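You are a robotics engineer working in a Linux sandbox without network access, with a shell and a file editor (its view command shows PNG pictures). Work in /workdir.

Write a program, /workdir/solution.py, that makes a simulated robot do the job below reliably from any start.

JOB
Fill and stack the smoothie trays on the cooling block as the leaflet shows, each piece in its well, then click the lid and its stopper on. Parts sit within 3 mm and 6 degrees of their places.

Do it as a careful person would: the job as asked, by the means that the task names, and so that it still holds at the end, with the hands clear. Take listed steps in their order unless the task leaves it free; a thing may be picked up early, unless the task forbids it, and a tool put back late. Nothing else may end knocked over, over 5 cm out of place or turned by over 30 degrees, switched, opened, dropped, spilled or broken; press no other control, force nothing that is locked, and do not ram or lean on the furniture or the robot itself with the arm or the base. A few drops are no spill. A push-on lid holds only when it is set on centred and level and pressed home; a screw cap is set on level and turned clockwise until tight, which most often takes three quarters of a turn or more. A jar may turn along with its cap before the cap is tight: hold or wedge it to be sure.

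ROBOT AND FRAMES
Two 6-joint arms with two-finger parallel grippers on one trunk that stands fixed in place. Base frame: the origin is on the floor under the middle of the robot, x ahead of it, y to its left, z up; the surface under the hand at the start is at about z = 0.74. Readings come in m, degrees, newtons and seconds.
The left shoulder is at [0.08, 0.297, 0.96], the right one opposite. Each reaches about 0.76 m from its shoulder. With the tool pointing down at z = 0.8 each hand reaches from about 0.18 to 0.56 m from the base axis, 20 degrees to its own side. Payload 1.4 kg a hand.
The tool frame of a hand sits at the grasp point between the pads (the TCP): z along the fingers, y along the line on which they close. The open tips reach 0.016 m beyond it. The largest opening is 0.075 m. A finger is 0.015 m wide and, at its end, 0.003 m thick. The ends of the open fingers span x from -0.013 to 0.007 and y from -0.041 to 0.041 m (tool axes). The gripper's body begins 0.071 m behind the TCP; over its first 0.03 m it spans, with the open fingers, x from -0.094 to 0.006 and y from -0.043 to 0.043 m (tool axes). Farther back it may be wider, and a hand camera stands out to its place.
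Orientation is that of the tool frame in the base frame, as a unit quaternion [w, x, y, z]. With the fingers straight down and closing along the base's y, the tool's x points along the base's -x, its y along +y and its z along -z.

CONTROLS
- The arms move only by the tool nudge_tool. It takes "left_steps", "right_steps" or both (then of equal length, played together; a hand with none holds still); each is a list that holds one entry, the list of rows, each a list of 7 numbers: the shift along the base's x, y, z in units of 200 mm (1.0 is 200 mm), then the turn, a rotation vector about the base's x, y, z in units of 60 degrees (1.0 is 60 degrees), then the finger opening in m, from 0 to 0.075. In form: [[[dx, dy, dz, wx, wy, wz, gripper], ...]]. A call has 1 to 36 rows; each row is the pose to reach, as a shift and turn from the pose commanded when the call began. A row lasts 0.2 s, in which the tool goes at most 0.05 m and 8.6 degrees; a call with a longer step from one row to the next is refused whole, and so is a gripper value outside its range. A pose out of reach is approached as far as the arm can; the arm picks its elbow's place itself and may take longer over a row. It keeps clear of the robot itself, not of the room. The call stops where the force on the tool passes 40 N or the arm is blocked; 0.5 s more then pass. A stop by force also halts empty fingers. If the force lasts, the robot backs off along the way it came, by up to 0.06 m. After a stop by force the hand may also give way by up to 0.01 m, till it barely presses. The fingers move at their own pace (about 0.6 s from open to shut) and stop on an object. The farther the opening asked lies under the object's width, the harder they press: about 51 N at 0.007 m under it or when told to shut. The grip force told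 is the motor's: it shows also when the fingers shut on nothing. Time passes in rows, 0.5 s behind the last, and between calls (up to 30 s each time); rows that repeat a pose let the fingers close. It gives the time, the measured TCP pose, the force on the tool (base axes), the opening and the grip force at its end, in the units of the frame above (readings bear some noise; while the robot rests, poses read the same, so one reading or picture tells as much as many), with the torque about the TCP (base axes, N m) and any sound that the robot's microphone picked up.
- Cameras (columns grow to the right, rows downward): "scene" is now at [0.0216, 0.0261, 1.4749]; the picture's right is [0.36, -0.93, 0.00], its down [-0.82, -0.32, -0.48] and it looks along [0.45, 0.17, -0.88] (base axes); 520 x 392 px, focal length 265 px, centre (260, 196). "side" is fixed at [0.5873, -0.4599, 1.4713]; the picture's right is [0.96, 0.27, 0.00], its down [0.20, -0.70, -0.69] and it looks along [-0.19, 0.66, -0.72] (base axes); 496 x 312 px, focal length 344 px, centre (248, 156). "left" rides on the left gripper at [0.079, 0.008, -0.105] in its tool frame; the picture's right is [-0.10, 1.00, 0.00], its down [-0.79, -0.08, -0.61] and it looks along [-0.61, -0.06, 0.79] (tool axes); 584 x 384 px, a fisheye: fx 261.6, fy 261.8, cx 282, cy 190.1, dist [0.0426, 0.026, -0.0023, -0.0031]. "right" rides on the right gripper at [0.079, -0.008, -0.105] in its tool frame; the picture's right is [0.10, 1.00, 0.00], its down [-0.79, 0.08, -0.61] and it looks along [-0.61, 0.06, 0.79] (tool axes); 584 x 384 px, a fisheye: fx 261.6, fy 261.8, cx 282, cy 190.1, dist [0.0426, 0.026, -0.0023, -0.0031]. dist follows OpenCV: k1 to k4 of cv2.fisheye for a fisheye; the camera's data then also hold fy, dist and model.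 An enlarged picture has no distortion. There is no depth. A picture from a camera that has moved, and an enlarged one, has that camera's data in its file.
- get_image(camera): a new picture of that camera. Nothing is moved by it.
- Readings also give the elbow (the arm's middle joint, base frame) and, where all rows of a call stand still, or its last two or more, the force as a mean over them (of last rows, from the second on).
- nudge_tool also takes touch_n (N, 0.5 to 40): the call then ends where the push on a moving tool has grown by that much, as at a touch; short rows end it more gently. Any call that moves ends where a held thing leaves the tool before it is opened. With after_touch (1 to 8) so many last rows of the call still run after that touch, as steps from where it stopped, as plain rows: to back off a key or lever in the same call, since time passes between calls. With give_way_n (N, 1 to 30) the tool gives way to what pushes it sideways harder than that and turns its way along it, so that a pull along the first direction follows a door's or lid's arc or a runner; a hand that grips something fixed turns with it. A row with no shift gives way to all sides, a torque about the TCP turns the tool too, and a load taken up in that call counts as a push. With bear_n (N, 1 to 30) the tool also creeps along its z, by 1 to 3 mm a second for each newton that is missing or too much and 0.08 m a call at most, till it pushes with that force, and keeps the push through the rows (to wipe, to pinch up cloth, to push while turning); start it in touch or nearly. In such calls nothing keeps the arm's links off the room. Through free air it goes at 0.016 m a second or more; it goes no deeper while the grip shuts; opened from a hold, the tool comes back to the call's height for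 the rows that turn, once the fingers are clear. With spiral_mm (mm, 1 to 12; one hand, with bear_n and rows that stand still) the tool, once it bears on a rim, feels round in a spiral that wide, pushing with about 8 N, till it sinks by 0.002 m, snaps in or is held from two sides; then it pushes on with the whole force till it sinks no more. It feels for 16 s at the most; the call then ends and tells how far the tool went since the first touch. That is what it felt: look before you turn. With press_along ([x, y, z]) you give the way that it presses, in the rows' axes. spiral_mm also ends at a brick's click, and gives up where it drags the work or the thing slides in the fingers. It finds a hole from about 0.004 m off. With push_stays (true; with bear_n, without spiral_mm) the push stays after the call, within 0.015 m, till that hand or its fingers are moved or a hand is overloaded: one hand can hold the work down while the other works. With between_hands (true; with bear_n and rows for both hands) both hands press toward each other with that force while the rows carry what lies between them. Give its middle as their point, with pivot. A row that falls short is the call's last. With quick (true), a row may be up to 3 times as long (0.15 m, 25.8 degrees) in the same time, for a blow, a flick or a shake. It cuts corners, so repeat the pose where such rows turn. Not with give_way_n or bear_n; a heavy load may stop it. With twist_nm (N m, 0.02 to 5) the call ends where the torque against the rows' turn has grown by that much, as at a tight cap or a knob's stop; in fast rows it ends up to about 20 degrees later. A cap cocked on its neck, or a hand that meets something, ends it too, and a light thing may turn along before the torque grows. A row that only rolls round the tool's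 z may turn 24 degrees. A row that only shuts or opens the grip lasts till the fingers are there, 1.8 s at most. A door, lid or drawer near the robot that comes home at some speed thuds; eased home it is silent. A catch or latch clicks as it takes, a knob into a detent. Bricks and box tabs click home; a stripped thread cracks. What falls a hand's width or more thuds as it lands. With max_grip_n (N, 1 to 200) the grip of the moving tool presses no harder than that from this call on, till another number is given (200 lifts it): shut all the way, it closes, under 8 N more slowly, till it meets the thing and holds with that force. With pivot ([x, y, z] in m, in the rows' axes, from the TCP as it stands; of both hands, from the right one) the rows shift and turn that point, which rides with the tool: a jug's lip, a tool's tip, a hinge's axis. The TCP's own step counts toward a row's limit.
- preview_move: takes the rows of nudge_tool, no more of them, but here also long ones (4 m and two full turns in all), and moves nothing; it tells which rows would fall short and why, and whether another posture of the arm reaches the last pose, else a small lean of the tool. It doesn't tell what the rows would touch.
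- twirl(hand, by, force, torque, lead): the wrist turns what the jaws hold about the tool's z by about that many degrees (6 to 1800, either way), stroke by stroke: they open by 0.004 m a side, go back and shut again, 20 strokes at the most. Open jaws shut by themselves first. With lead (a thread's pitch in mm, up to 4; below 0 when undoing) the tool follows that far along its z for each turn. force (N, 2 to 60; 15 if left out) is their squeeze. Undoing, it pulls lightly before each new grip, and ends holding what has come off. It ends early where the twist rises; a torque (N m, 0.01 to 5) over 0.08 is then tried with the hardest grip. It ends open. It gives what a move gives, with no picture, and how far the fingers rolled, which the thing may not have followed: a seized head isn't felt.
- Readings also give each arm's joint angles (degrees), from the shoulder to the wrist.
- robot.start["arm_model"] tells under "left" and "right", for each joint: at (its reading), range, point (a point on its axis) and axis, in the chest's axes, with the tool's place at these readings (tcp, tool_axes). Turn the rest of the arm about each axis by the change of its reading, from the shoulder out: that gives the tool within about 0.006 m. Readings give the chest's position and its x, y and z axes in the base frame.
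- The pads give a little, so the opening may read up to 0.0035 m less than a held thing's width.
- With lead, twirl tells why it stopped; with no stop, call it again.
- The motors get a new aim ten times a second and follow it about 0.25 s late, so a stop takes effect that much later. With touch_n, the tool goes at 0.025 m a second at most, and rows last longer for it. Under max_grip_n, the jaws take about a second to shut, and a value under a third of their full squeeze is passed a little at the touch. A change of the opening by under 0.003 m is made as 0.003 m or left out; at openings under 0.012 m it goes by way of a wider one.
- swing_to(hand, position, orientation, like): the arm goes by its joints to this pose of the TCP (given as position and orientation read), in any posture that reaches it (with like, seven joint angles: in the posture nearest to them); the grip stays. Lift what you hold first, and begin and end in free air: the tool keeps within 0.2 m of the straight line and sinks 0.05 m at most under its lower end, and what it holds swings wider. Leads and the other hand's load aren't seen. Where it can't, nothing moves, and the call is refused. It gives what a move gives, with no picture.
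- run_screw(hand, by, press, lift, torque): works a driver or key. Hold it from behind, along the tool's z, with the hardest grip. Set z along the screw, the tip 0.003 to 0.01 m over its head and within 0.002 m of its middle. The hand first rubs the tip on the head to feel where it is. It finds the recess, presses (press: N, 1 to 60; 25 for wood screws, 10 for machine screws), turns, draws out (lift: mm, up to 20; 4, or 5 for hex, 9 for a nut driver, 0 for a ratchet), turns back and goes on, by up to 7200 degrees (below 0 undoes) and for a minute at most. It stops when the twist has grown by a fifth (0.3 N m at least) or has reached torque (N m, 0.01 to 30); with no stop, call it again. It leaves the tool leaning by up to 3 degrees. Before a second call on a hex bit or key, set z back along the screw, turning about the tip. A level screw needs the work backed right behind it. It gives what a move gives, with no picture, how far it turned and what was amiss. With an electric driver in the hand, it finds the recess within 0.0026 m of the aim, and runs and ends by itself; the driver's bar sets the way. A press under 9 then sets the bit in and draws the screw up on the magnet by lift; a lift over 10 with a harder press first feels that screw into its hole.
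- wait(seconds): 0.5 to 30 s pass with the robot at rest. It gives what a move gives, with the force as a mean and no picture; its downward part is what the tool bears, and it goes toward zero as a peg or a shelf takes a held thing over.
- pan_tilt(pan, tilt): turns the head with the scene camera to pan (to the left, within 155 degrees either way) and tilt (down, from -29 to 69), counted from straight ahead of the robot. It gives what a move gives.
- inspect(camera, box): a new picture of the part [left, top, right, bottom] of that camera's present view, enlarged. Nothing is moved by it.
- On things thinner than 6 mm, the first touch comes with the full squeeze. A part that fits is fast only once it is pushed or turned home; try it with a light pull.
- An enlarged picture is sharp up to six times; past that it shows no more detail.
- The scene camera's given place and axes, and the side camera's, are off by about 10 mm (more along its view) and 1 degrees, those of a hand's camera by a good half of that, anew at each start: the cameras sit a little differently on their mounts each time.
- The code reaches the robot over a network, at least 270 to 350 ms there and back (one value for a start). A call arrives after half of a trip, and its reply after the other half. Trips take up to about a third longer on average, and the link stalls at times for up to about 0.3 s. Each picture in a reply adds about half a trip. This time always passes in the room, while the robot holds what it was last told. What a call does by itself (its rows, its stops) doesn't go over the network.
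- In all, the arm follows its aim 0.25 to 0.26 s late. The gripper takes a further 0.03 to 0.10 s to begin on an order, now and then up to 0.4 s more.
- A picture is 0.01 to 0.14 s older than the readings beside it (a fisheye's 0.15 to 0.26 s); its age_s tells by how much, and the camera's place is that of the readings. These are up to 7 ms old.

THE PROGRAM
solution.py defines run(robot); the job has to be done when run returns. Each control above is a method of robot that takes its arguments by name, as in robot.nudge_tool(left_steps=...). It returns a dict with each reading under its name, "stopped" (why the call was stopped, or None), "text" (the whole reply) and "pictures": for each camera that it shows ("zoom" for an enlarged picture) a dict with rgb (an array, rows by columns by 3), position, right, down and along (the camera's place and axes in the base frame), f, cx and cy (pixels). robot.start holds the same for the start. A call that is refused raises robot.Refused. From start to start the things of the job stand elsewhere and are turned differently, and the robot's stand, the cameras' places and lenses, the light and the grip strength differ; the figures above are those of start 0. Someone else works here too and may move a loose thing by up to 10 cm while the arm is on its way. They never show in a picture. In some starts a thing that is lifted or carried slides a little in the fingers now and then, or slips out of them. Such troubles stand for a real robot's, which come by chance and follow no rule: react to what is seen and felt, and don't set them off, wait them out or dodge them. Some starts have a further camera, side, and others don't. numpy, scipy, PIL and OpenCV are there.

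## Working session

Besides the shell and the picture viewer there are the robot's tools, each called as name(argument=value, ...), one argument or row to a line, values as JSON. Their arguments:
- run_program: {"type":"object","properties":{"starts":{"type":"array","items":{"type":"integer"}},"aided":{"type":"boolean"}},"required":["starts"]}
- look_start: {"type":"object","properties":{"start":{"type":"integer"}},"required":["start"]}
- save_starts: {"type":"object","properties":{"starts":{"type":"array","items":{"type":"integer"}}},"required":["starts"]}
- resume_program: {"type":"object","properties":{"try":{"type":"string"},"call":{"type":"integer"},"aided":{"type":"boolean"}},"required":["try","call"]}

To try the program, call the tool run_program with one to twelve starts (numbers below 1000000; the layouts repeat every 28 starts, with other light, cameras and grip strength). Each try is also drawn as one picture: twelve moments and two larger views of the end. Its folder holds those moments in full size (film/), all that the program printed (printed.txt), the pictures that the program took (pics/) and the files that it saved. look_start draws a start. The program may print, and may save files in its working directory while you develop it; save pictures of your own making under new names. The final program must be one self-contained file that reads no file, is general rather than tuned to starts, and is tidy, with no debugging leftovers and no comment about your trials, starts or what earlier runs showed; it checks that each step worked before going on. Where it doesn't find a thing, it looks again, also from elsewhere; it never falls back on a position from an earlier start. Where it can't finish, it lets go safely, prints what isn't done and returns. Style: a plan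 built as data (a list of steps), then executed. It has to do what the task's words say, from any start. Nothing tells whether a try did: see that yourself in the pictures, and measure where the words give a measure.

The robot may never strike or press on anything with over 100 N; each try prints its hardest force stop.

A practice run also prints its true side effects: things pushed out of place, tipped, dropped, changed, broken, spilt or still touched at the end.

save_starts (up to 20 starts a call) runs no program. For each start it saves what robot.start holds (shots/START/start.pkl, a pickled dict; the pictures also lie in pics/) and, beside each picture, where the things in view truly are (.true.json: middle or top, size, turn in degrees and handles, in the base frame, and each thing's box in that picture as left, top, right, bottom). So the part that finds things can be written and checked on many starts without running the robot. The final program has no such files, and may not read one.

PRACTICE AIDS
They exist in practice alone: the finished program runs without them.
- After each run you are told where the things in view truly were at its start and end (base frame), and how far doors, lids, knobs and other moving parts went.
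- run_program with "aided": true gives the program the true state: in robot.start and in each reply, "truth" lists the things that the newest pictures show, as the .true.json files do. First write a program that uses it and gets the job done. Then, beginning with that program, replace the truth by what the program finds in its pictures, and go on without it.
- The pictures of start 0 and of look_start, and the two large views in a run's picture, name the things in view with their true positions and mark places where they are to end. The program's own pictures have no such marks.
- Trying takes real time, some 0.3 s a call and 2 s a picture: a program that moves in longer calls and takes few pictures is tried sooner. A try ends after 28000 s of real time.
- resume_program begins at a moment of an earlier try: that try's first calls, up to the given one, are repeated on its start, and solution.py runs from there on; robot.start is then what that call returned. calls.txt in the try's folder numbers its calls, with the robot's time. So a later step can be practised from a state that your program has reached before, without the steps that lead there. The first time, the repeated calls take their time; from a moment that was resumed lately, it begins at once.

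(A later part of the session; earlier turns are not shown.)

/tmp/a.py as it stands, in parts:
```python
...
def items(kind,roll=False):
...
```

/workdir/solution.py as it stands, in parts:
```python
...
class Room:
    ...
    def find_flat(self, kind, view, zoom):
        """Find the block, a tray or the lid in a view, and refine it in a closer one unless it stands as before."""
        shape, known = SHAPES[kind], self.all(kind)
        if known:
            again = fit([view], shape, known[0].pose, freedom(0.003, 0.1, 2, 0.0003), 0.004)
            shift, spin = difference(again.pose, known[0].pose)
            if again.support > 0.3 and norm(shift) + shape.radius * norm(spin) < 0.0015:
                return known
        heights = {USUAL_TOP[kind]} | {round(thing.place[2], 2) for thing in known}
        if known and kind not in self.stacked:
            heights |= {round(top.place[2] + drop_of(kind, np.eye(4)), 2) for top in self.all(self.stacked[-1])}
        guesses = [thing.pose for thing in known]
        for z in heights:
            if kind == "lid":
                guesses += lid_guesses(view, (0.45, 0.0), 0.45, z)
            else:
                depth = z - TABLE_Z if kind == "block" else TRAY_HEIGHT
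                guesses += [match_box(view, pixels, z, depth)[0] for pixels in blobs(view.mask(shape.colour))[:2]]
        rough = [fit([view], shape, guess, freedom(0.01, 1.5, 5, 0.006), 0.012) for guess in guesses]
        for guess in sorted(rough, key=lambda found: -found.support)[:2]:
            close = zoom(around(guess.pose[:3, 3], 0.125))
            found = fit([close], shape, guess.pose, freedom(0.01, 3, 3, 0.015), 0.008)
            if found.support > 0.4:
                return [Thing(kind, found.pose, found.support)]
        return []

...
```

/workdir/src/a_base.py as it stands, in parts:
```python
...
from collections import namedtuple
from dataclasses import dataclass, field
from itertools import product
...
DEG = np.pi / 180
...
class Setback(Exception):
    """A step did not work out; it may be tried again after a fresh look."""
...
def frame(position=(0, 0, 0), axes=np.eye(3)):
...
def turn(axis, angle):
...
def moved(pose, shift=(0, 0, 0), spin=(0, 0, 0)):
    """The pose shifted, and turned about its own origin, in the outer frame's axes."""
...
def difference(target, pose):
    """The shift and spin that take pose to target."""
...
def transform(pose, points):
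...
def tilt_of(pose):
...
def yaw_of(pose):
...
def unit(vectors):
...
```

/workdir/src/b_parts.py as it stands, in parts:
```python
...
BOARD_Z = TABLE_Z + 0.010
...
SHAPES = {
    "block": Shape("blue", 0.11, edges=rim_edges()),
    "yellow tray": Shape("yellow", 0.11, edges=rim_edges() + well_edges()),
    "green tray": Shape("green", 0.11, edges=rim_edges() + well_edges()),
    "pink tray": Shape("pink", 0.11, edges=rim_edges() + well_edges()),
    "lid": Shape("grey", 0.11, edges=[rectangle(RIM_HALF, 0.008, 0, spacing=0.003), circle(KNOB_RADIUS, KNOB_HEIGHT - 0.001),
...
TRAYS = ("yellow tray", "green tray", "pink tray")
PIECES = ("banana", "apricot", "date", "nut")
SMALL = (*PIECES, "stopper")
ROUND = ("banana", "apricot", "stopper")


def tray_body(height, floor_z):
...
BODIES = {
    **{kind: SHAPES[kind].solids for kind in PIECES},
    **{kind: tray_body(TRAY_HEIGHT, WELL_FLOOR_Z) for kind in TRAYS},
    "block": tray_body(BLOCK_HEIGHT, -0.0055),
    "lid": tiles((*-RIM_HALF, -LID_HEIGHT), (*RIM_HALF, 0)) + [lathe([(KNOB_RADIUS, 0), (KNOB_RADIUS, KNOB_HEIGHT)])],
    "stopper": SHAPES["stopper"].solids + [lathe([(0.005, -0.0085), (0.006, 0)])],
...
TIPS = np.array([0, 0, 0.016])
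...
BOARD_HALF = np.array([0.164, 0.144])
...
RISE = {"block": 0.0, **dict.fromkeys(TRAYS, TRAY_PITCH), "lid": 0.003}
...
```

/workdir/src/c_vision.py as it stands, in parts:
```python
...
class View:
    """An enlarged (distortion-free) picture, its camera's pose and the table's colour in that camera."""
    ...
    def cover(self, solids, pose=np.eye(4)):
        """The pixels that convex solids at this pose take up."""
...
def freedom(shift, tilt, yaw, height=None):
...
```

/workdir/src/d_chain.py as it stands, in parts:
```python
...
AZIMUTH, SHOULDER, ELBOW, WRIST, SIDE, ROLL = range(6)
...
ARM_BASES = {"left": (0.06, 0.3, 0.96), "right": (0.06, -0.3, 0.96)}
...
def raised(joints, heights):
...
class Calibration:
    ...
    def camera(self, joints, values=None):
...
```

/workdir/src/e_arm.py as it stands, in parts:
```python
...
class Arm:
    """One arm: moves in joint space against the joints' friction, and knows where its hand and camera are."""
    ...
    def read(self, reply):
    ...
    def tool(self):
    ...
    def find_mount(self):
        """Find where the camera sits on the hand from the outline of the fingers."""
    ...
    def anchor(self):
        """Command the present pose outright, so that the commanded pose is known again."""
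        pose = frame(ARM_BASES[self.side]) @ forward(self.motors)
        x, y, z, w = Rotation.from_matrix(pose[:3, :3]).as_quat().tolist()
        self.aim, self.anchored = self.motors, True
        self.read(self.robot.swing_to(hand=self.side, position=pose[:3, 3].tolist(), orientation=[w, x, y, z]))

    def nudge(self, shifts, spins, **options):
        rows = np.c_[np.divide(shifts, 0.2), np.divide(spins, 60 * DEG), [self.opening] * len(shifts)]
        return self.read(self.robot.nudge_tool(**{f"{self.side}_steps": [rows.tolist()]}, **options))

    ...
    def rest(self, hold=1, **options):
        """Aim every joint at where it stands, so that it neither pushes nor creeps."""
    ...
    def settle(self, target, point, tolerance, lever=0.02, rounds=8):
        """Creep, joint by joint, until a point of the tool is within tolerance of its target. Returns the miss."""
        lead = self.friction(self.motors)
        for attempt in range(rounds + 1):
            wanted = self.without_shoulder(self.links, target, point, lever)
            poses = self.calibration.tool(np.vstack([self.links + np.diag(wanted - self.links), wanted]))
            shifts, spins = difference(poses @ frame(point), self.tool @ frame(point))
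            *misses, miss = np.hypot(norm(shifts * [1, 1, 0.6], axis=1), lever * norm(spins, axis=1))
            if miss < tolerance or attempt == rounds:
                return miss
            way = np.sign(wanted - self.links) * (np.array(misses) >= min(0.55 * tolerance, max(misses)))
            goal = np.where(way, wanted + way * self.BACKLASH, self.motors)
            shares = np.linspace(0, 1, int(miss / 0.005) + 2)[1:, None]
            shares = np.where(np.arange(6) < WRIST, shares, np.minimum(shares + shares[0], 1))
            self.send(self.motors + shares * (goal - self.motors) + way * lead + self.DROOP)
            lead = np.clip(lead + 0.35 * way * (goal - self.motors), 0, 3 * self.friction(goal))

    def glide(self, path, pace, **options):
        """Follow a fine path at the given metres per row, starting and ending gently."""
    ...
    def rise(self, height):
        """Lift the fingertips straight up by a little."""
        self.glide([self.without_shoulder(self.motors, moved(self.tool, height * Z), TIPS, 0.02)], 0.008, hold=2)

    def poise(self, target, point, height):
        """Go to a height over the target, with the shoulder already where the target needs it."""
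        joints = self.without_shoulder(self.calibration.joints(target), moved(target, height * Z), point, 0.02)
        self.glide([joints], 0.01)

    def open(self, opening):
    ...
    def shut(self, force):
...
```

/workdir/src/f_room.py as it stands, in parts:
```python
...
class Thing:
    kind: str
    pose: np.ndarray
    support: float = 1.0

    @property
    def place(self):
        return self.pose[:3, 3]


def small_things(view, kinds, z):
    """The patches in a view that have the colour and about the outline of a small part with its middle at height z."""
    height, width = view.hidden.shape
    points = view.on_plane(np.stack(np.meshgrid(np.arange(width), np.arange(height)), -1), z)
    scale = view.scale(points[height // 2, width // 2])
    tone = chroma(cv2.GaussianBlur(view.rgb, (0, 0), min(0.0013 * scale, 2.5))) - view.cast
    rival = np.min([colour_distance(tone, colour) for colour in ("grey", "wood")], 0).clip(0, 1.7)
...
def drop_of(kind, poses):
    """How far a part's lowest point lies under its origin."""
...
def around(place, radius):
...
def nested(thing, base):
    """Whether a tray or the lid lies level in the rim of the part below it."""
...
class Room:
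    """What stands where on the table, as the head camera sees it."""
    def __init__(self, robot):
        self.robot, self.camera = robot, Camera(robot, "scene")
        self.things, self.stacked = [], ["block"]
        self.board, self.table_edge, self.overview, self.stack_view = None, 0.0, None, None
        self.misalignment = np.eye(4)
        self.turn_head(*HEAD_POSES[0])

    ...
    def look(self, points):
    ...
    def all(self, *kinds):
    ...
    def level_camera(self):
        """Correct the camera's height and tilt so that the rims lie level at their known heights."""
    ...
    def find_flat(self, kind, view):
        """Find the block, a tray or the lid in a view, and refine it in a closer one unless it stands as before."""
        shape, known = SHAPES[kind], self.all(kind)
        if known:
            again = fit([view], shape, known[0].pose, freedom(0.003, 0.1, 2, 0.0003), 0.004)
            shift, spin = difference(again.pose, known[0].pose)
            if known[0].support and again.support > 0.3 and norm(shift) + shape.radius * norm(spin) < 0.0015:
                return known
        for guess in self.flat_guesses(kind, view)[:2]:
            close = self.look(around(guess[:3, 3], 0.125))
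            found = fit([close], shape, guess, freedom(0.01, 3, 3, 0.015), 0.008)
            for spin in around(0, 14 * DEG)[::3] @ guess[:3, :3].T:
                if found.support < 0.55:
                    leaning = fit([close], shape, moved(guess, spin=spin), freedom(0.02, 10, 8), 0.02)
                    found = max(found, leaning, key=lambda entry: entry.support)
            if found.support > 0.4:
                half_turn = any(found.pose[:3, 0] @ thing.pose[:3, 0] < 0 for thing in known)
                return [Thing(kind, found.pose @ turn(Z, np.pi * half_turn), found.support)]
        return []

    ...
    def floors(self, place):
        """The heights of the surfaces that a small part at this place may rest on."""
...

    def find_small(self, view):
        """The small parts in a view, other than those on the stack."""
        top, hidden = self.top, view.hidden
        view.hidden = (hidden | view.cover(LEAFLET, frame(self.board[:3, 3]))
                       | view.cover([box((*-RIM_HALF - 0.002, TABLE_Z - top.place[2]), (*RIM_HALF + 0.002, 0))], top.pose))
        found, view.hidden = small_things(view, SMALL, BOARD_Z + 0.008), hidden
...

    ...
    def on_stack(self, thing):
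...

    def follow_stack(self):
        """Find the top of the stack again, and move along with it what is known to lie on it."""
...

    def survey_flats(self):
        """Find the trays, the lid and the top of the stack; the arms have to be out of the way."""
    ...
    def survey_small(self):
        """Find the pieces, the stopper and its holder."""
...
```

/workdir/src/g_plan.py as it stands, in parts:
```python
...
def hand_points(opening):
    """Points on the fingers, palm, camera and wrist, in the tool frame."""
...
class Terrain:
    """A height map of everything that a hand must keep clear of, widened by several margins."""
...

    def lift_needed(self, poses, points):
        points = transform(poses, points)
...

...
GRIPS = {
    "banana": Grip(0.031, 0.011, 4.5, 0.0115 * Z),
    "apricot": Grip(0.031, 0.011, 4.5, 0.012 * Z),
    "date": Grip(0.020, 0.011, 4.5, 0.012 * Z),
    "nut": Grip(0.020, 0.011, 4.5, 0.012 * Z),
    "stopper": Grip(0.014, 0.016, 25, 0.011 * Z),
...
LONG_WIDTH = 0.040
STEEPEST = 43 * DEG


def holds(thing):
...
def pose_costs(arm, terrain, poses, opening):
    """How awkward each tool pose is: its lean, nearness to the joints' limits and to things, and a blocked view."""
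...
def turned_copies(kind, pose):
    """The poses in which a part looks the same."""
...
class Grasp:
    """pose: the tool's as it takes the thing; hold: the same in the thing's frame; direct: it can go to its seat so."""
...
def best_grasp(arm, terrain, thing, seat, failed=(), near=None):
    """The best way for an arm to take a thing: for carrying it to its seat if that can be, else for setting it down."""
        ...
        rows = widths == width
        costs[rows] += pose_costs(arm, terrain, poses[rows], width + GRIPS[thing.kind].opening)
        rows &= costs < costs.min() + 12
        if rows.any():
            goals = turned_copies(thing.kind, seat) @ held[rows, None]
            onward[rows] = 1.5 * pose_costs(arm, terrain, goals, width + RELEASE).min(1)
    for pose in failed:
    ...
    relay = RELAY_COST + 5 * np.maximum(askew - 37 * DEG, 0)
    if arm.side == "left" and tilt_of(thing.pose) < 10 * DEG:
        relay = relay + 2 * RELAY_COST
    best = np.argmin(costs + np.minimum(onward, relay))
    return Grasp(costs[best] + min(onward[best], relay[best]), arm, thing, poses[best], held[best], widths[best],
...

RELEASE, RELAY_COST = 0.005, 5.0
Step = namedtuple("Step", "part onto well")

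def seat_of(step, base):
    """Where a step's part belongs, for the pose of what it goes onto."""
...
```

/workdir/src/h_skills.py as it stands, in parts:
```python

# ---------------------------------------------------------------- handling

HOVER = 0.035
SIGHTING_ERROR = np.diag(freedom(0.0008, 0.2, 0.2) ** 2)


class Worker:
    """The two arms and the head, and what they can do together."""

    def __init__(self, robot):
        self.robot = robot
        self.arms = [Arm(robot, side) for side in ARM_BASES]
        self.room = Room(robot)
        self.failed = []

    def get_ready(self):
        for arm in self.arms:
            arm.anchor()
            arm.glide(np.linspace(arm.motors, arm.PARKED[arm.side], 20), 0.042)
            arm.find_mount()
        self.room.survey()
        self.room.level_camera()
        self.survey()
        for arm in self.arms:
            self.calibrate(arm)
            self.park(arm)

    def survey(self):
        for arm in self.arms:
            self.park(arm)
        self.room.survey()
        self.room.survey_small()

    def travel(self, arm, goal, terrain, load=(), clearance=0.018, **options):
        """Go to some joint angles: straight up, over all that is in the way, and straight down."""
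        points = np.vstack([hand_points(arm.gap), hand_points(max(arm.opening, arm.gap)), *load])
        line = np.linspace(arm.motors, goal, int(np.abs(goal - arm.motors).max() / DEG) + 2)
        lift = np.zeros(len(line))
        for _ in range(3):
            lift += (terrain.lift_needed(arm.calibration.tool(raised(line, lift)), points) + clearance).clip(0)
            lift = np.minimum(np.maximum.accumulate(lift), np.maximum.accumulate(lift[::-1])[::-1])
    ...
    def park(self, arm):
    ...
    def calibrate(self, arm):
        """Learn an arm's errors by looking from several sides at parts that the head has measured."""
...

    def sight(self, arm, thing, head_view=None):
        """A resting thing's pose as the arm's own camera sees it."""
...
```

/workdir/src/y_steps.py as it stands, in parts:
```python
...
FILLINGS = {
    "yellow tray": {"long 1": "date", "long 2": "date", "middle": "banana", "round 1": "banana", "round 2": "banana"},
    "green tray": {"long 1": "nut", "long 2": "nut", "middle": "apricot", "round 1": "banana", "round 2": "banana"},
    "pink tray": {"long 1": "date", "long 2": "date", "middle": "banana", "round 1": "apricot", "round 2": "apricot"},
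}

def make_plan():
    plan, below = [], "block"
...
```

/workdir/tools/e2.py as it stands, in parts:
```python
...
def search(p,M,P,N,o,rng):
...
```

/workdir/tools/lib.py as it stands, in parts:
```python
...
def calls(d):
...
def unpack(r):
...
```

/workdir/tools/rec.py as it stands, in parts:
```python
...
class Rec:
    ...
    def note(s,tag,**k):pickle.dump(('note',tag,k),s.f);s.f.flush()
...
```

```bash
cd /workdir && tools/r <<'E'
s=open('src/e_arm.py').read()
s=s.replace('''    def nudge(self, shifts''','''    def back_off(self):
        """After a stop, lift the hand off whatever it met and anchor it anew."""
        inward = unit((ARM_BASES[self.side] - self.reading[:3, 3]) * [1, 1, 0])
        for shift in (0.025 * Z, 0.025 * (Z + inward), 0.025 * (Z - inward)):
            if not self.anchored:
                self.nudge(np.outer([0.3, 0.7, 1, 1], shift), np.zeros((4, 3)))
                with suppress(self.robot.Refused):
                    self.anchor()

    def nudge(self, shifts''')
s=s.replace('''        self.aim, self.anchored = self.motors, True
        self.read(self.robot.swing_to(hand=self.side, position=pose[:3, 3].tolist(), orientation=[w, x, y, z]))
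''','''        reply = self.robot.swing_to(hand=self.side, position=pose[:3, 3].tolist(), orientation=[w, x, y, z])
        self.aim, self.anchored = self.motors, not reply["stopped"]
        self.read(reply)
''')
s=s.replace('int(miss / 0.005) + 2','int(miss / 0.0015) + 2')
s=s.replace('moved(self.tool, height * Z), TIPS, 0.02)], 0.008, hold=2)','moved(self.tool, height * Z), TIPS, 0.02)], 0.004, hold=1)')
s=s.replace('''        self.glide([joints], 0.01)''','''        self.glide([joints], 0.007)''')
open('src/e_arm.py','w').write(s)
s=open('src/a_base.py').read()
s=s.replace('from dataclasses','from contextlib import suppress\nfrom dataclasses')
open('src/a_base.py','w').write(s)

s=open('src/g_plan.py').read()
s=s.replace('width + RELEASE','width + GRIPS[thing.kind].opening').replace('RELEASE, RELAY_COST = 0.005, 5.0\n','').replace('STEEPEST = 43 * DEG\n','STEEPEST = 43 * DEG\nRELAY_COST, BLOCKED_COST = 5.0, 25.0\n')
s=s.replace('4.5,','3.5,')
s=s.replace('''        if rows.any():
''','''        if rows.any() and not (thing.kind in PIECES and tilt_of(thing.pose) > TOPPLED):
''')
s=s.replace('''    if arm.side == "left" and tilt_of(thing.pose) < 10 * DEG:
        relay = relay + 2 * RELAY_COST
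''','''    if thing.kind not in PIECES:
        relay = relay + np.inf
    elif arm.side == "left" and tilt_of(thing.pose) < 10 * DEG:
        relay = relay + 2 * RELAY_COST
''')
s=s.replace('''    def lift_needed(''','''    def free_spots(self, spots, radius):
        """Those of some places around which the table or the board is bare, at the height of that surface."""
        cells = self.cells(spots[:, None] + np.vstack([around(0, reach) for reach in np.linspace(0, radius, 4)]))
        low, high = self.heights.ravel()[cells].min(1), self.widened[-1][cells].max(1)
        return np.c_[spots[:, :2], high][(high < low + 0.001) & (high < BOARD_Z + 0.001)]

    def lift_needed(''')
s=s.replace('''Step = namedtuple''','''def relay_poses(grasp, terrain, table_edge):
    """Poses in which a piece can be set down for the left arm, upright or nearer to that, and a cost for each."""
    kind, up = grasp.thing.kind, grasp.thing.pose[2, :3]
    grid = np.array(list(product(np.arange(table_edge + 0.07, 0.52, 0.012), np.arange(-0.16, 0.3, 0.012), [0])))
    spots, costs = [], []
    for radius, cramped in ((0.042, 0), (0.03, 1), (0.02, 3)):
        free = terrain.free_spots(grid, radius)
        awkward = sum(((norm((free - ARM_BASES[side])[:, :2], axis=1) - 0.43) / 0.08) ** 2 for side in {"left", grasp.arm.side})
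        best = np.argsort(awkward)[:15:3]
        spots, costs = [*spots, *free[best]], [*costs, *awkward[best] + cramped]
    leans = [lean * DEG for lean in (0, 15, 30, 42, 60)[:4 if kind in ROUND else 5] if not lean or up[2] < np.cos((lean + 30) * DEG)]
    index, lean, yaw = np.reshape(list(product(range(len(spots)), leans, np.arange(0, 360, 15) * DEG)), (-1, 3)).T
    if not len(index):
        raise Setback(f"there is no room to set the {kind} down")
    poses = turn(Z, yaw) @ turn(unit(np.cross(up, Z)), lean)
    poses[:, :3, 3] = np.array(spots)[index.astype(int)] + drop_of(kind, poses)[:, None] * Z
    return poses, np.array(costs)[index.astype(int)] + (lean / (25 * DEG)) ** 2


Step = namedtuple''')
s=s.replace('"Step", "part onto well"','"Step", "action part onto well"')
s=s.replace('''    @property
    def load(self):''','''    @property
    def point(self):
        """Where the thing's origin is in the tool frame."""
        return inv(self.hold)[:3, 3]

    @property
    def opening(self):
        return self.width + GRIPS[self.thing.kind].opening

    @property
    def load(self):''')
open('src/g_plan.py','w').write(s)

s=open('src/b_parts.py').read()
s=s.replace('ROUND = ("banana", "apricot", "stopper")\n','ROUND = ("banana", "apricot", "stopper")\nTOPPLED = 48 * DEG\n')
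open('src/b_parts.py','w').write(s)

s=open('src/f_room.py').read()
s=s.replace('if known[0].support and again','if again')
s=s.replace('''        self.misalignment = np.eye(4)
''','''        self.misalignment, self.half_righted = np.eye(4), []
''')
s=s.replace('''    def find_small(self''','''    def top_up(self, pose):
        """Of a piece's two look-alike poses the one whose top faces up or, if it is toppled, the way that it fell."""
        fall = self.board[:3, :2] @ (transform(inv(self.board), pose[:3, 3])[:2] / BOARD_HALF) ** 5
        for place, way in self.half_righted:
            fall = way if norm(place - pose[:3, 3]) < 0.03 else fall
        return pose @ turn(X, np.pi * (pose[:3, 2] @ (fall if tilt_of(pose) > TOPPLED else Z) < 0))

    def find_small(self''')
s=s.replace('''    def follow_stack(''','''    def sits(self, kind, seat):
        """Whether a small part of this kind lies flat in its seat on top of the stack."""
        if not any(norm(thing.place - seat[:3, 3]) < 0.012 for thing in self.all(kind)):
            return False
        found = fit([self.stack_view], SHAPES[kind], seat, freedom(0.004, 0.3, 10, 0.0003), 0.005)
        shift, spin = difference(found.pose, seat)
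        return found.support > 0.35 and norm(shift) < 0.0026 and (kind in ROUND or abs(spin[2]) < 4.5 * DEG)

    def follow_stack(''')
open('src/f_room.py','w').write(s)

s=open('src/h_skills.py').read()
mid=s[s.index('    def travel('):s.index('    def sight(')]
open('src/h_skills.py','w').write('''
# ---------------------------------------------------------------- handling

HOVER = 0.04
SIGHTING_ERROR = np.diag(freedom(0.0008, 0.2, 0.2) ** 2)


class Worker:
    """The two arms and the head, and what they can do together."""

    def __init__(self, robot):
        self.robot = robot
        self.arms = [Arm(robot, side) for side in ARM_BASES]
        self.room = Room(robot)
        self.held, self.tried, self.clicked = None, [], set()

    def get_ready(self):
        for arm in self.arms:
            arm.anchor()
            arm.glide(np.linspace(arm.motors, arm.PARKED[arm.side], 20), 0.042)
            arm.find_mount()
        self.room.survey_flats()
        self.room.level_camera()
        self.survey()
        for arm in self.arms:
            self.calibrate(arm)
            self.park(arm)

    def survey(self):
        """Clear the head's view and look over the table, or with a full hand only at the stack."""
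        if self.held:
            self.stand_by()
            self.room.follow_stack()
        else:
            for arm in self.arms:
                self.park(arm)
            self.room.survey_flats()
            self.room.survey_small()

'''+mid+'''    def stand_by(self):
        """Take the held thing to the side of the stack."""
        grasp, arm = self.held, self.held.arm
        aside = self.room.top.place - ARM_BASES[arm.side]
        joints = np.array([0, 33, 85, 62, 0, 0]) * DEG
        joints[AZIMUTH] = np.arctan2(aside[1], aside[0]) + (42 if arm.side == "left" else -42) * DEG
        joints[ROLL] = arm.motors[ROLL]
        terrain, points = Terrain(self.room), np.vstack([hand_points(arm.gap), grasp.load])
        lift = terrain.lift_needed(arm.calibration.tool(joints), points) + 0.025
        self.travel(arm, raised(joints, max(lift, 0)), terrain, [grasp.load])

    def sight(self, arm, thing, other_views=()):
        """A resting thing's pose as the arm's own camera sees it."""
        shape = SHAPES[thing.kind]
        view = arm.look(around(thing.place, shape.radius + 0.022))
        if thing.kind in SMALL:
            near = [other for other in small_things(view, [thing.kind], thing.place[2]) if norm(other.place - thing.place) < 0.018]
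            if not near:
                raise Setback(f"the {thing.kind} is no longer where it was")
            found = resting_pose([view, *other_views], thing, self.room.floors(thing.place), 0.008)
        else:
            found = fit([view], shape, thing.pose, freedom(0.004, 0.7, 1), 0.008)
        if found.support < 0.35:
            raise Setback(f"the {thing.kind} does not look as it did")
        return self.room.top_up(found.pose) if thing.kind in PIECES else found.pose

    def check_hold(self):
        """Measure with the hand camera how the held thing lies in the fingers."""
        grasp, arm, kind = self.held, self.held.arm, self.held.thing.kind
        view = arm.look(around(transform(arm.tool, grasp.point), SHAPES[kind].radius + 0.015))
        view.pose = inv(arm.tool) @ view.pose
        loose = np.r_[0.002, 0.0007, 0.001, np.array([4, 6, 6]) * DEG] if kind in SMALL else freedom(0.006, 4, 4)
        found = fit([view], SHAPES[kind], inv(grasp.hold), loose, 0.006 if kind in SMALL else 0.012)
        if found.support < 0.3:
            raise Setback(f"the {kind} is not in the hand as it should be")
        grasp.hold = inv(found.pose)

    def watch_hold(self):
        """Measure with the head where the held tray or lid is, which also takes up what the arm is off by."""
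        grasp, thing = self.held, self.held.thing
        expected = grasp.arm.tool @ inv(grasp.hold)
        view = self.room.look(around(expected[:3, 3] - 0.015 * Z, 0.125))
        found = fit([view], SHAPES[thing.kind], expected, freedom(0.003, 1, 1.5, 0.002), 0.008)
        if found.support > 0.25:
            grasp.hold = inv(found.pose) @ grasp.arm.tool
        return view, grasp.arm.tool @ inv(grasp.hold)

    def terrain_around(self, thing):
        return Terrain(self.room, thing if thing.kind in SMALL else None)

    def choose(self, things, seat):
        """The handiest grasp on any of some things."""
        grasps = []
        for thing in sorted(things, key=lambda thing: norm(thing.place - seat[:3, 3])):
            terrain, tries = self.terrain_around(thing), sum(norm(pose[:3, 3] - thing.place) < 0.03 for pose in self.tried)
            for arm in self.arms:
                grasps.append(best_grasp(arm, terrain, thing, seat, self.tried))
                grasps[-1].cost += 2 * tries
                if grasps[-1].cost < 2.5:
                    return grasps[-1]
        best = min(grasps, key=lambda grasp: grasp.cost)
        if not np.isfinite(best.cost):
            raise Setback(f"no {best.thing.kind} is within reach")
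        return best

    def approach(self, grasp, seat):
        """Hover over a thing and look at it again from close by, till the grasp planned from there holds good."""
        arm, thing = grasp.arm, grasp.thing
        head_views = [self.room.look(around(thing.place, 0.03))] if thing.kind in SMALL else []
        for _ in range(3):
            planned, arm.opening = grasp.pose, grasp.opening
            self.travel(arm, raised(arm.calibration.joints(planned), HOVER), Terrain(self.room))
            thing.pose = self.sight(arm, thing, head_views)
            grasp = best_grasp(arm, self.terrain_around(thing), thing, seat, self.tried, planned)
            shift, spin = difference(grasp.pose, planned)
            if not np.isfinite(grasp.cost):
                raise Setback(f"the {thing.kind} is out of reach")
            if norm(shift) < 0.012 and norm(spin) < 20 * DEG:
                return grasp
        raise Setback(f"no steady grasp was found for the {thing.kind}")

    def pick(self, grasp, seat):
        try:
            grasp = self.approach(grasp, seat)
        finally:
            self.tried.append(grasp.pose)
        arm, thing, grip = grasp.arm, grasp.thing, GRIPS[grasp.thing.kind]
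        arm.poise(grasp.pose, grip.point, 0.019)
        arm.settle(moved(grasp.pose, 0.017 * Z), grip.point, 0.0025, rounds=3)
        arm.settle(grasp.pose, grip.point, 0.001, rounds=5)
        arm.shut(grip.force)
        if abs(arm.gap + 0.0015 - grasp.width) > (0.0022 if thing.kind in TRAYS else 0.005):
            arm.open(grasp.opening)
            arm.rise(0.02)
            raise Setback(f"the fingers did not close on the {thing.kind}")
        self.held = grasp
        self.room.things.remove(thing)
        arm.rise(0.02)
        self.check_hold()

    def carry(self, goals, costs=0):
        """Take the held thing to just over the handiest of some goal poses, and return that one."""
        grasp, arm, terrain = self.held, self.held.arm, Terrain(self.room)
        costs = costs + pose_costs(arm, terrain, goals @ grasp.hold, grasp.opening)
        if costs.min() > BLOCKED_COST:
            grasp.direct = grasp.thing.kind not in PIECES
            raise Setback(f"the {grasp.thing.kind} can't be put down as it is held")
        goal = goals[costs.argmin()]
        self.travel(arm, raised(arm.calibration.joints(goal @ grasp.hold), HOVER), terrain, [grasp.load])
        return goal

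    def lower(self, goal, height, tolerance, rounds=5):
        """Creep until the held thing is at a height over its goal. Returns the miss."""
        grasp = self.held
        lever = 0.02 if grasp.thing.kind in SMALL else 0.07
        return grasp.arm.settle(moved(goal @ grasp.hold, height * Z), grasp.point, tolerance, lever, rounds)

    def release(self):
        grasp, self.held = self.held, None
        grasp.thing.pose = grasp.arm.tool @ inv(grasp.hold)
        self.room.things.append(grasp.thing)
        grasp.arm.open(grasp.opening)
        grasp.arm.rise(0.018)

    def set_down(self):
        """Put a small part where the left arm can take it well, and anything else back where it was."""
        grasp, thing = self.held, self.held.thing
        if thing.kind in SMALL:
            goal = self.carry(*relay_poses(grasp, Terrain(self.room), self.room.table_edge))
            self.room.half_righted.append((goal[:3, 3], np.cross(goal[:3, :3] @ np.cross(thing.pose[2, :3], Z), Z)))
        else:
            goal = self.carry(thing.pose[None])
        grasp.arm.poise(goal @ grasp.hold, grasp.point, 0.012)
        self.lower(goal, 0.002, 0.0015, rounds=3)
        self.release()

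    def aim(self, seat):
        """A seat's pose as the holding hand's camera sees it."""
        top = self.room.top
        seen = self.sight(self.held.arm, top)
        self.check_hold()
        return seen @ inv(top.pose) @ seat

    def fill(self, seat):
        """Lay the held piece into its well."""
        grasp, goal = self.held, self.aim(seat)
        grasp.arm.poise(goal @ grasp.hold, grasp.point, 0.013)
        self.lower(goal, 0.007, 0.002, rounds=3)
        self.lower(self.aim(seat), 0.0025, 0.0008)
        self.release()

    def nest(self, seat):
        """Lower the held tray or lid into the rim below it."""
        grasp, top = self.held, self.room.top
        self.check_hold()
        view, pose = self.watch_hold()
        view.hidden = view.cover([np.vstack(BODIES[grasp.thing.kind])], pose)
        below = fit([view], SHAPES[top.kind], top.pose, freedom(0.003, 0.1, 1, 0.0003), 0.004)
        if below.support < 0.25 or norm(difference(below.pose, top.pose)[0]) > 0.002:
            raise Setback(f"the {top.kind} is no longer where it was")
        grasp.arm.poise(seat @ grasp.hold, grasp.point, 0.016)
        for _ in range(4):
            self.lower(seat, 0.01, 0.002, rounds=3)
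            self.watch_hold()
            self.lower(seat, 0.0065, 0.0007, rounds=6)
            self.lower(seat, 0.0, 0.001, rounds=3)
            if nested(Thing(grasp.thing.kind, self.watch_hold()[1]), top):
                return
        raise Setback(f"the {grasp.thing.kind} did not drop into the {top.kind}")

    def stack(self, seat):
        self.nest(seat)
        self.release()

    def close(self, seat):
        self.nest(seat)
        self.release()
        self.clicked.add("lid")

    def plug(self, seat):
        self.fill(seat)
        self.clicked.add("stopper")

    def recover(self):
        """After a setback: get the arms in hand again, and see whether the held thing is still there."""
        for arm in self.arms:
            arm.back_off()
        if self.held:
            self.held.arm.rest(hold=5)
            if self.held.arm.gap < min(0.5 * self.held.width, self.held.width - 0.002):
                self.held = None

    def is_done(self, step):
        room = self.room
        if step.action == "fill":
            covered = room.top.kind != step.onto or any(room.on_stack(flat) for flat in room.all(*RISE) if flat is not room.top)
            return covered or room.sits(step.part, seat_of(step, room.top.pose))
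        return step.part in (room.stacked if step.action == "stack" else self.clicked)

    def attempt(self, step, done, needed):
        """One try at a step, given the steps that are done and how many parts of its kind are still to be placed."""
        room = self.room
        seat = seat_of(step, room.top.pose)
        if not self.held:
            taken = [seat_of(other, room.top.pose)[:3, 3] for other in done if other.onto == step.onto]
            spare = [thing for thing in room.all(step.part) if all(norm(thing.place - place) > 0.012 for place in taken)]
            if not spare:
                raise Setback(f"no {step.part} is in sight")
            self.pick(self.choose(list(filter(room.on_stack, spare)) or spare[:needed], seat), seat)
        if self.held.direct:
            getattr(self, step.action)(self.carry(turned_copies(step.part, seat)))
        else:
            self.set_down()
''')
s=open('src/y_steps.py').read()
s=s[:s.index('def make_plan')]+'''TRIES = 9


def make_plan():
    plan, below = [], "block"
    for tray, filling in FILLINGS.items():
        plan += [Step("stack", tray, below, None)] + [Step("fill", piece, tray, well) for well, piece in filling.items()]
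        below = tray
    return plan + [Step("close", "lid", below, None), Step("plug", "stopper", "lid", None)]


def describe(step):
    return f"{step.part} in the {step.onto} ({step.well})" if step.well else f"{step.part} on the {step.onto}"


def carry_out(worker, plan, index):
    """Work until a step and all before it are seen to be done. False if that takes too many tries."""
    worker.tried, done = [], plan[:index]
    for tries_left in range(TRIES, -1, -1):
        try:
            if worker.stale:
                worker.survey()
            if not worker.held:
                done = [step for step in plan[:index + 1] if worker.is_done(step)]
            step, *later = [step for step in plan if step not in done] + [None]
            if len(done) > index or not tries_left:
                return len(done) > index
            worker.attempt(step, done, 1 + sum(other.part == step.part for other in later[:-1]))
        except (Setback, worker.robot.Refused) as setback:
            print(f"{describe(plan[index])}: {setback}")
            worker.recover()
    return False


def run(robot):
    plan, worker = make_plan(), Worker(robot)
    worker.get_ready()
    for index in range(len(plan)):
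        if not carry_out(worker, plan, index):
            print("Not done:", "; ".join(map(describe, plan[index:])))
            return
    print("All steps are done.")
'''
open('src/y_steps.py','w').write(s)
s=open('src/h_skills.py').read()
s=s.replace('''self.held, self.tried, self.clicked = None, [], set()''','''self.held, self.tried, self.clicked, self.stale = None, [], set(), True''')
s=s.replace('''            self.room.survey_small()
''','''            self.room.survey_small()
        self.stale = False
''')
s=s.replace('''        room = self.room
        seat = seat_of(step, room.top.pose)
''','''        room, self.stale = self.room, True
        seat = seat_of(step, room.top.pose)
''')
s=s.replace('''            self.calibrate(arm)
            self.park(arm)
''','''            self.calibrate(arm)
            self.park(arm)
        self.stale = True
''')
open('src/h_skills.py','w').write(s)
E
cat > tools/dev.py <<'E'

# ---- development tracing (never part of the final file)
import sys as _sys
_MD=np.r_[[1e3]*3,[1/DEG]*3]
def _f(v,k=1):return '['+' '.join(f'{x:.{k}f}' for x in np.ravel(v))+']'
def _d(a,b):return _f(np.concatenate(difference(a,b))*_MD)
def _p(p):return f'{_f(p[:3,3]*1e3)} yaw {yaw_of(p)/DEG:.0f} tilt {np.arccos(np.clip(p[2,2],-1,1))/DEG:.1f}'
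def say(msg,**k):Rec.me.note('log',msg=msg,cpu=time.process_time(),**k)
def _wrap(cls,name,after=None,before=None):
    f=getattr(cls,name)
    def g(s,*a,**k):
        b=before(s,*a,**k) if before else None
        r=f(s,*a,**k)
        if after:after(s,r,b,*a,**k)
        return r
    setattr(cls,name,g)
_fit=fit;LAST={}
def fit(views,shape,start,*a,**k):
    r=_fit(views,shape,start,*a,**k);who=_sys._getframe(1).f_code.co_name;LAST[who]=(r,start)
    if who in('sight','check_hold','watch_hold','nest','calibrate'):say(f'{who} {shape.colour} sup {r.support:.2f} d {_d(r.pose,start)}',who=who,view=(views[0].pose,views[0].cast),start=start,pose=r.pose,colour=shape.colour,sup=r.support)
    return r
_rp=resting_pose
def resting_pose(views,thing,floors,*a,**k):
    r=_rp(views,thing,floors,*a,**k);say(f'resting {thing.kind} sup {r.support:.2f} {_p(r.pose)} floors {_f(floors,3)}',who='resting',views=[(v.pose,v.cast,v.n) for v in views],start=thing.pose.copy(),pose=r.pose,kind=thing.kind,floors=floors,sup=r.support);return r
_wrap(Camera,'enlarge',lambda s,r,b,*a:setattr(r,'n',Rec.me.n))
def state(w):
    r=w.room;g=w.held
    return dict(arms=[(a.calibration.values,a.calibration.covariance,a.calibration.mount,a.camera.cast,a.aim,a.links,a.opening) for a in w.arms],room={k:v for k,v in r.__dict__.items() if k in('stacked','board','table_edge','misalignment','head','half_righted')},cast=r.camera.cast,things=[(t.kind,t.pose,t.support) for t in r.things],clicked=w.clicked,held=g and (g.arm.side,g.thing.kind,g.thing.pose,g.pose,g.hold,g.width,g.direct))
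def _survey(w,r,b):say('survey '+'/'.join(k[0] for k in w.room.stacked)+' '+' '.join(f'{k[:3]}{len(w.room.all(k))}' for k in BODIES if w.room.all(k)),state=state(w),who='survey',stack_view=w.room.stack_view.n)
_wrap(Worker,'survey',_survey)
_wrap(Worker,'attempt',before=lambda w,step,*a:say(f'=== {describe(step)}',state=state(w),step=tuple(step)))
def _g(g):return f'{g.arm.side} {g.thing.kind} at {_p(g.thing.pose)} cost {g.cost:.1f} w {g.width} lean {tilt_of(g.pose)/DEG:.0f} direct {g.direct}'
_wrap(Worker,'choose',lambda w,g,b,*a:say('choose '+_g(g)))
_wrap(Worker,'approach',lambda w,g,b,*a:say('approach '+_g(g)))
_wrap(Worker,'carry',lambda w,r,b,*a:say(f'carried to {_p(r)} lean {tilt_of(r@w.held.hold)/DEG:.0f}',state=state(w),goal=r))
_wrap(Worker,'lower',lambda w,r,b,goal,h,*a,**k:say(f'lowered h {h*1e3:.1f} miss {r*1e3:.1f} off {_d(w.held.arm.tool@inv(w.held.hold),goal)}',state=state(w),goal=goal))
_wrap(Arm,'settle',lambda s,r,b,t,p,tol,*a,**k:say(f'settle {Rec.me.n-b} calls miss {r*1e3:.1f}/{tol*1e3:.1f} off {_d(s.tool@frame(p),t@frame(p))}',who='settle',calls=Rec.me.n-b,miss=r,tol=tol),lambda *a,**k:Rec.me.n)
_wrap(Arm,'shut',lambda s,r,b,*a:say(f'shut gap {s.gap*1e3:.1f} force {s.grip_force}'))
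def _sits(s,r,b,kind,seat):
    f=LAST.pop('sits',None)
    if f:say(f'sits {kind} {r} sup {f[0].support:.2f} d {_d(f[0].pose,seat)}',who='sits',kind=kind,seat=seat,pose=f[0].pose,sup=f[0].support,ok=r,quiet=1)
_wrap(Room,'sits',_sits)
_print=print
def print(*a):say('PRINT '+' '.join(map(str,a)));_print(Rec.me.n,*a)
def restore(robot,d,call):
    """Rebuild a Worker from the last state note at or before a call of an earlier try."""
    f=open(f'/workdir/runs/{d}/calls.pkl','rb');n=-1;first=None
    while n<=call:
        try:c=pickle.load(f)
        except EOFError:break
        first=first or c[2]
        if c[0]!='note':n+=1
        elif 'state' in c[2]:note=c[2]
    st=note['state'];robot.start=dict(robot.start,pictures={k:{**p,'rgb':cv2.imdecode(p['rgb'],1)} for k,p in first['pictures'].items()})
    w=Worker(robot);w.clicked=st['clicked'];w.room.__dict__.update(st['room']);w.room.camera.cast=st['cast'];w.room.things=[Thing(*t) for t in st['things']]
    for a,v in zip(w.arms,st['arms']):a.calibration.values,a.calibration.covariance,a.calibration.mount,a.camera.cast,a.aim,a.links,a.opening=v;a.anchored=True
    if st['held']:side,kind,tp,*rest=st['held'];w.held=Grasp(0,w.arms[side=='right'],Thing(kind,tp),*rest)
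    return w,note
_run=run
def run(robot):
    robot=Rec(robot)
    try:(globals().get('experiment') or _run)(robot)
    except Exception:print(traceback.format_exc()[-900:])
    _print('calls',robot.n,'cpu',round(time.process_time()))
E
cat >> tools/lib.py <<'E'
def log(d,a=0,b=99999,pat='',skip='^(settle|sits|calibrate)'):
    import re;n=-1
    for c in calls(d):
        if c[0]!='note':
            n+=1
            if a<=n<=b and not pat and (c[2].get('stopped') or 'sound' in c[2].get('text','')):print(n,'!!',c[2]['stopped'],[l for l in c[2]['text'].split('\n') if 'sound' in l])
        elif a<=n<=b and 'msg' in c[2] and re.search(pat,c[2]['msg']) and (pat or not re.search(skip,c[2]['msg'])):print(n,c[2]['msg'])
def notes(d):
    n=-1;C=[];N=[]
    for c in calls(d):
        if c[0]!='note':n+=1;C.append(c)
        else:N.append((n,c[2]))
    return C,N
def viewof(C,n,pose,cast):return View(unpack(C[n][2])['pictures']['zoom'],pose,cast)
E
tools/r tools/build.py tools/rec.py tools/dev.py && python3 -c "import solution"
```

```text
(no output)
```

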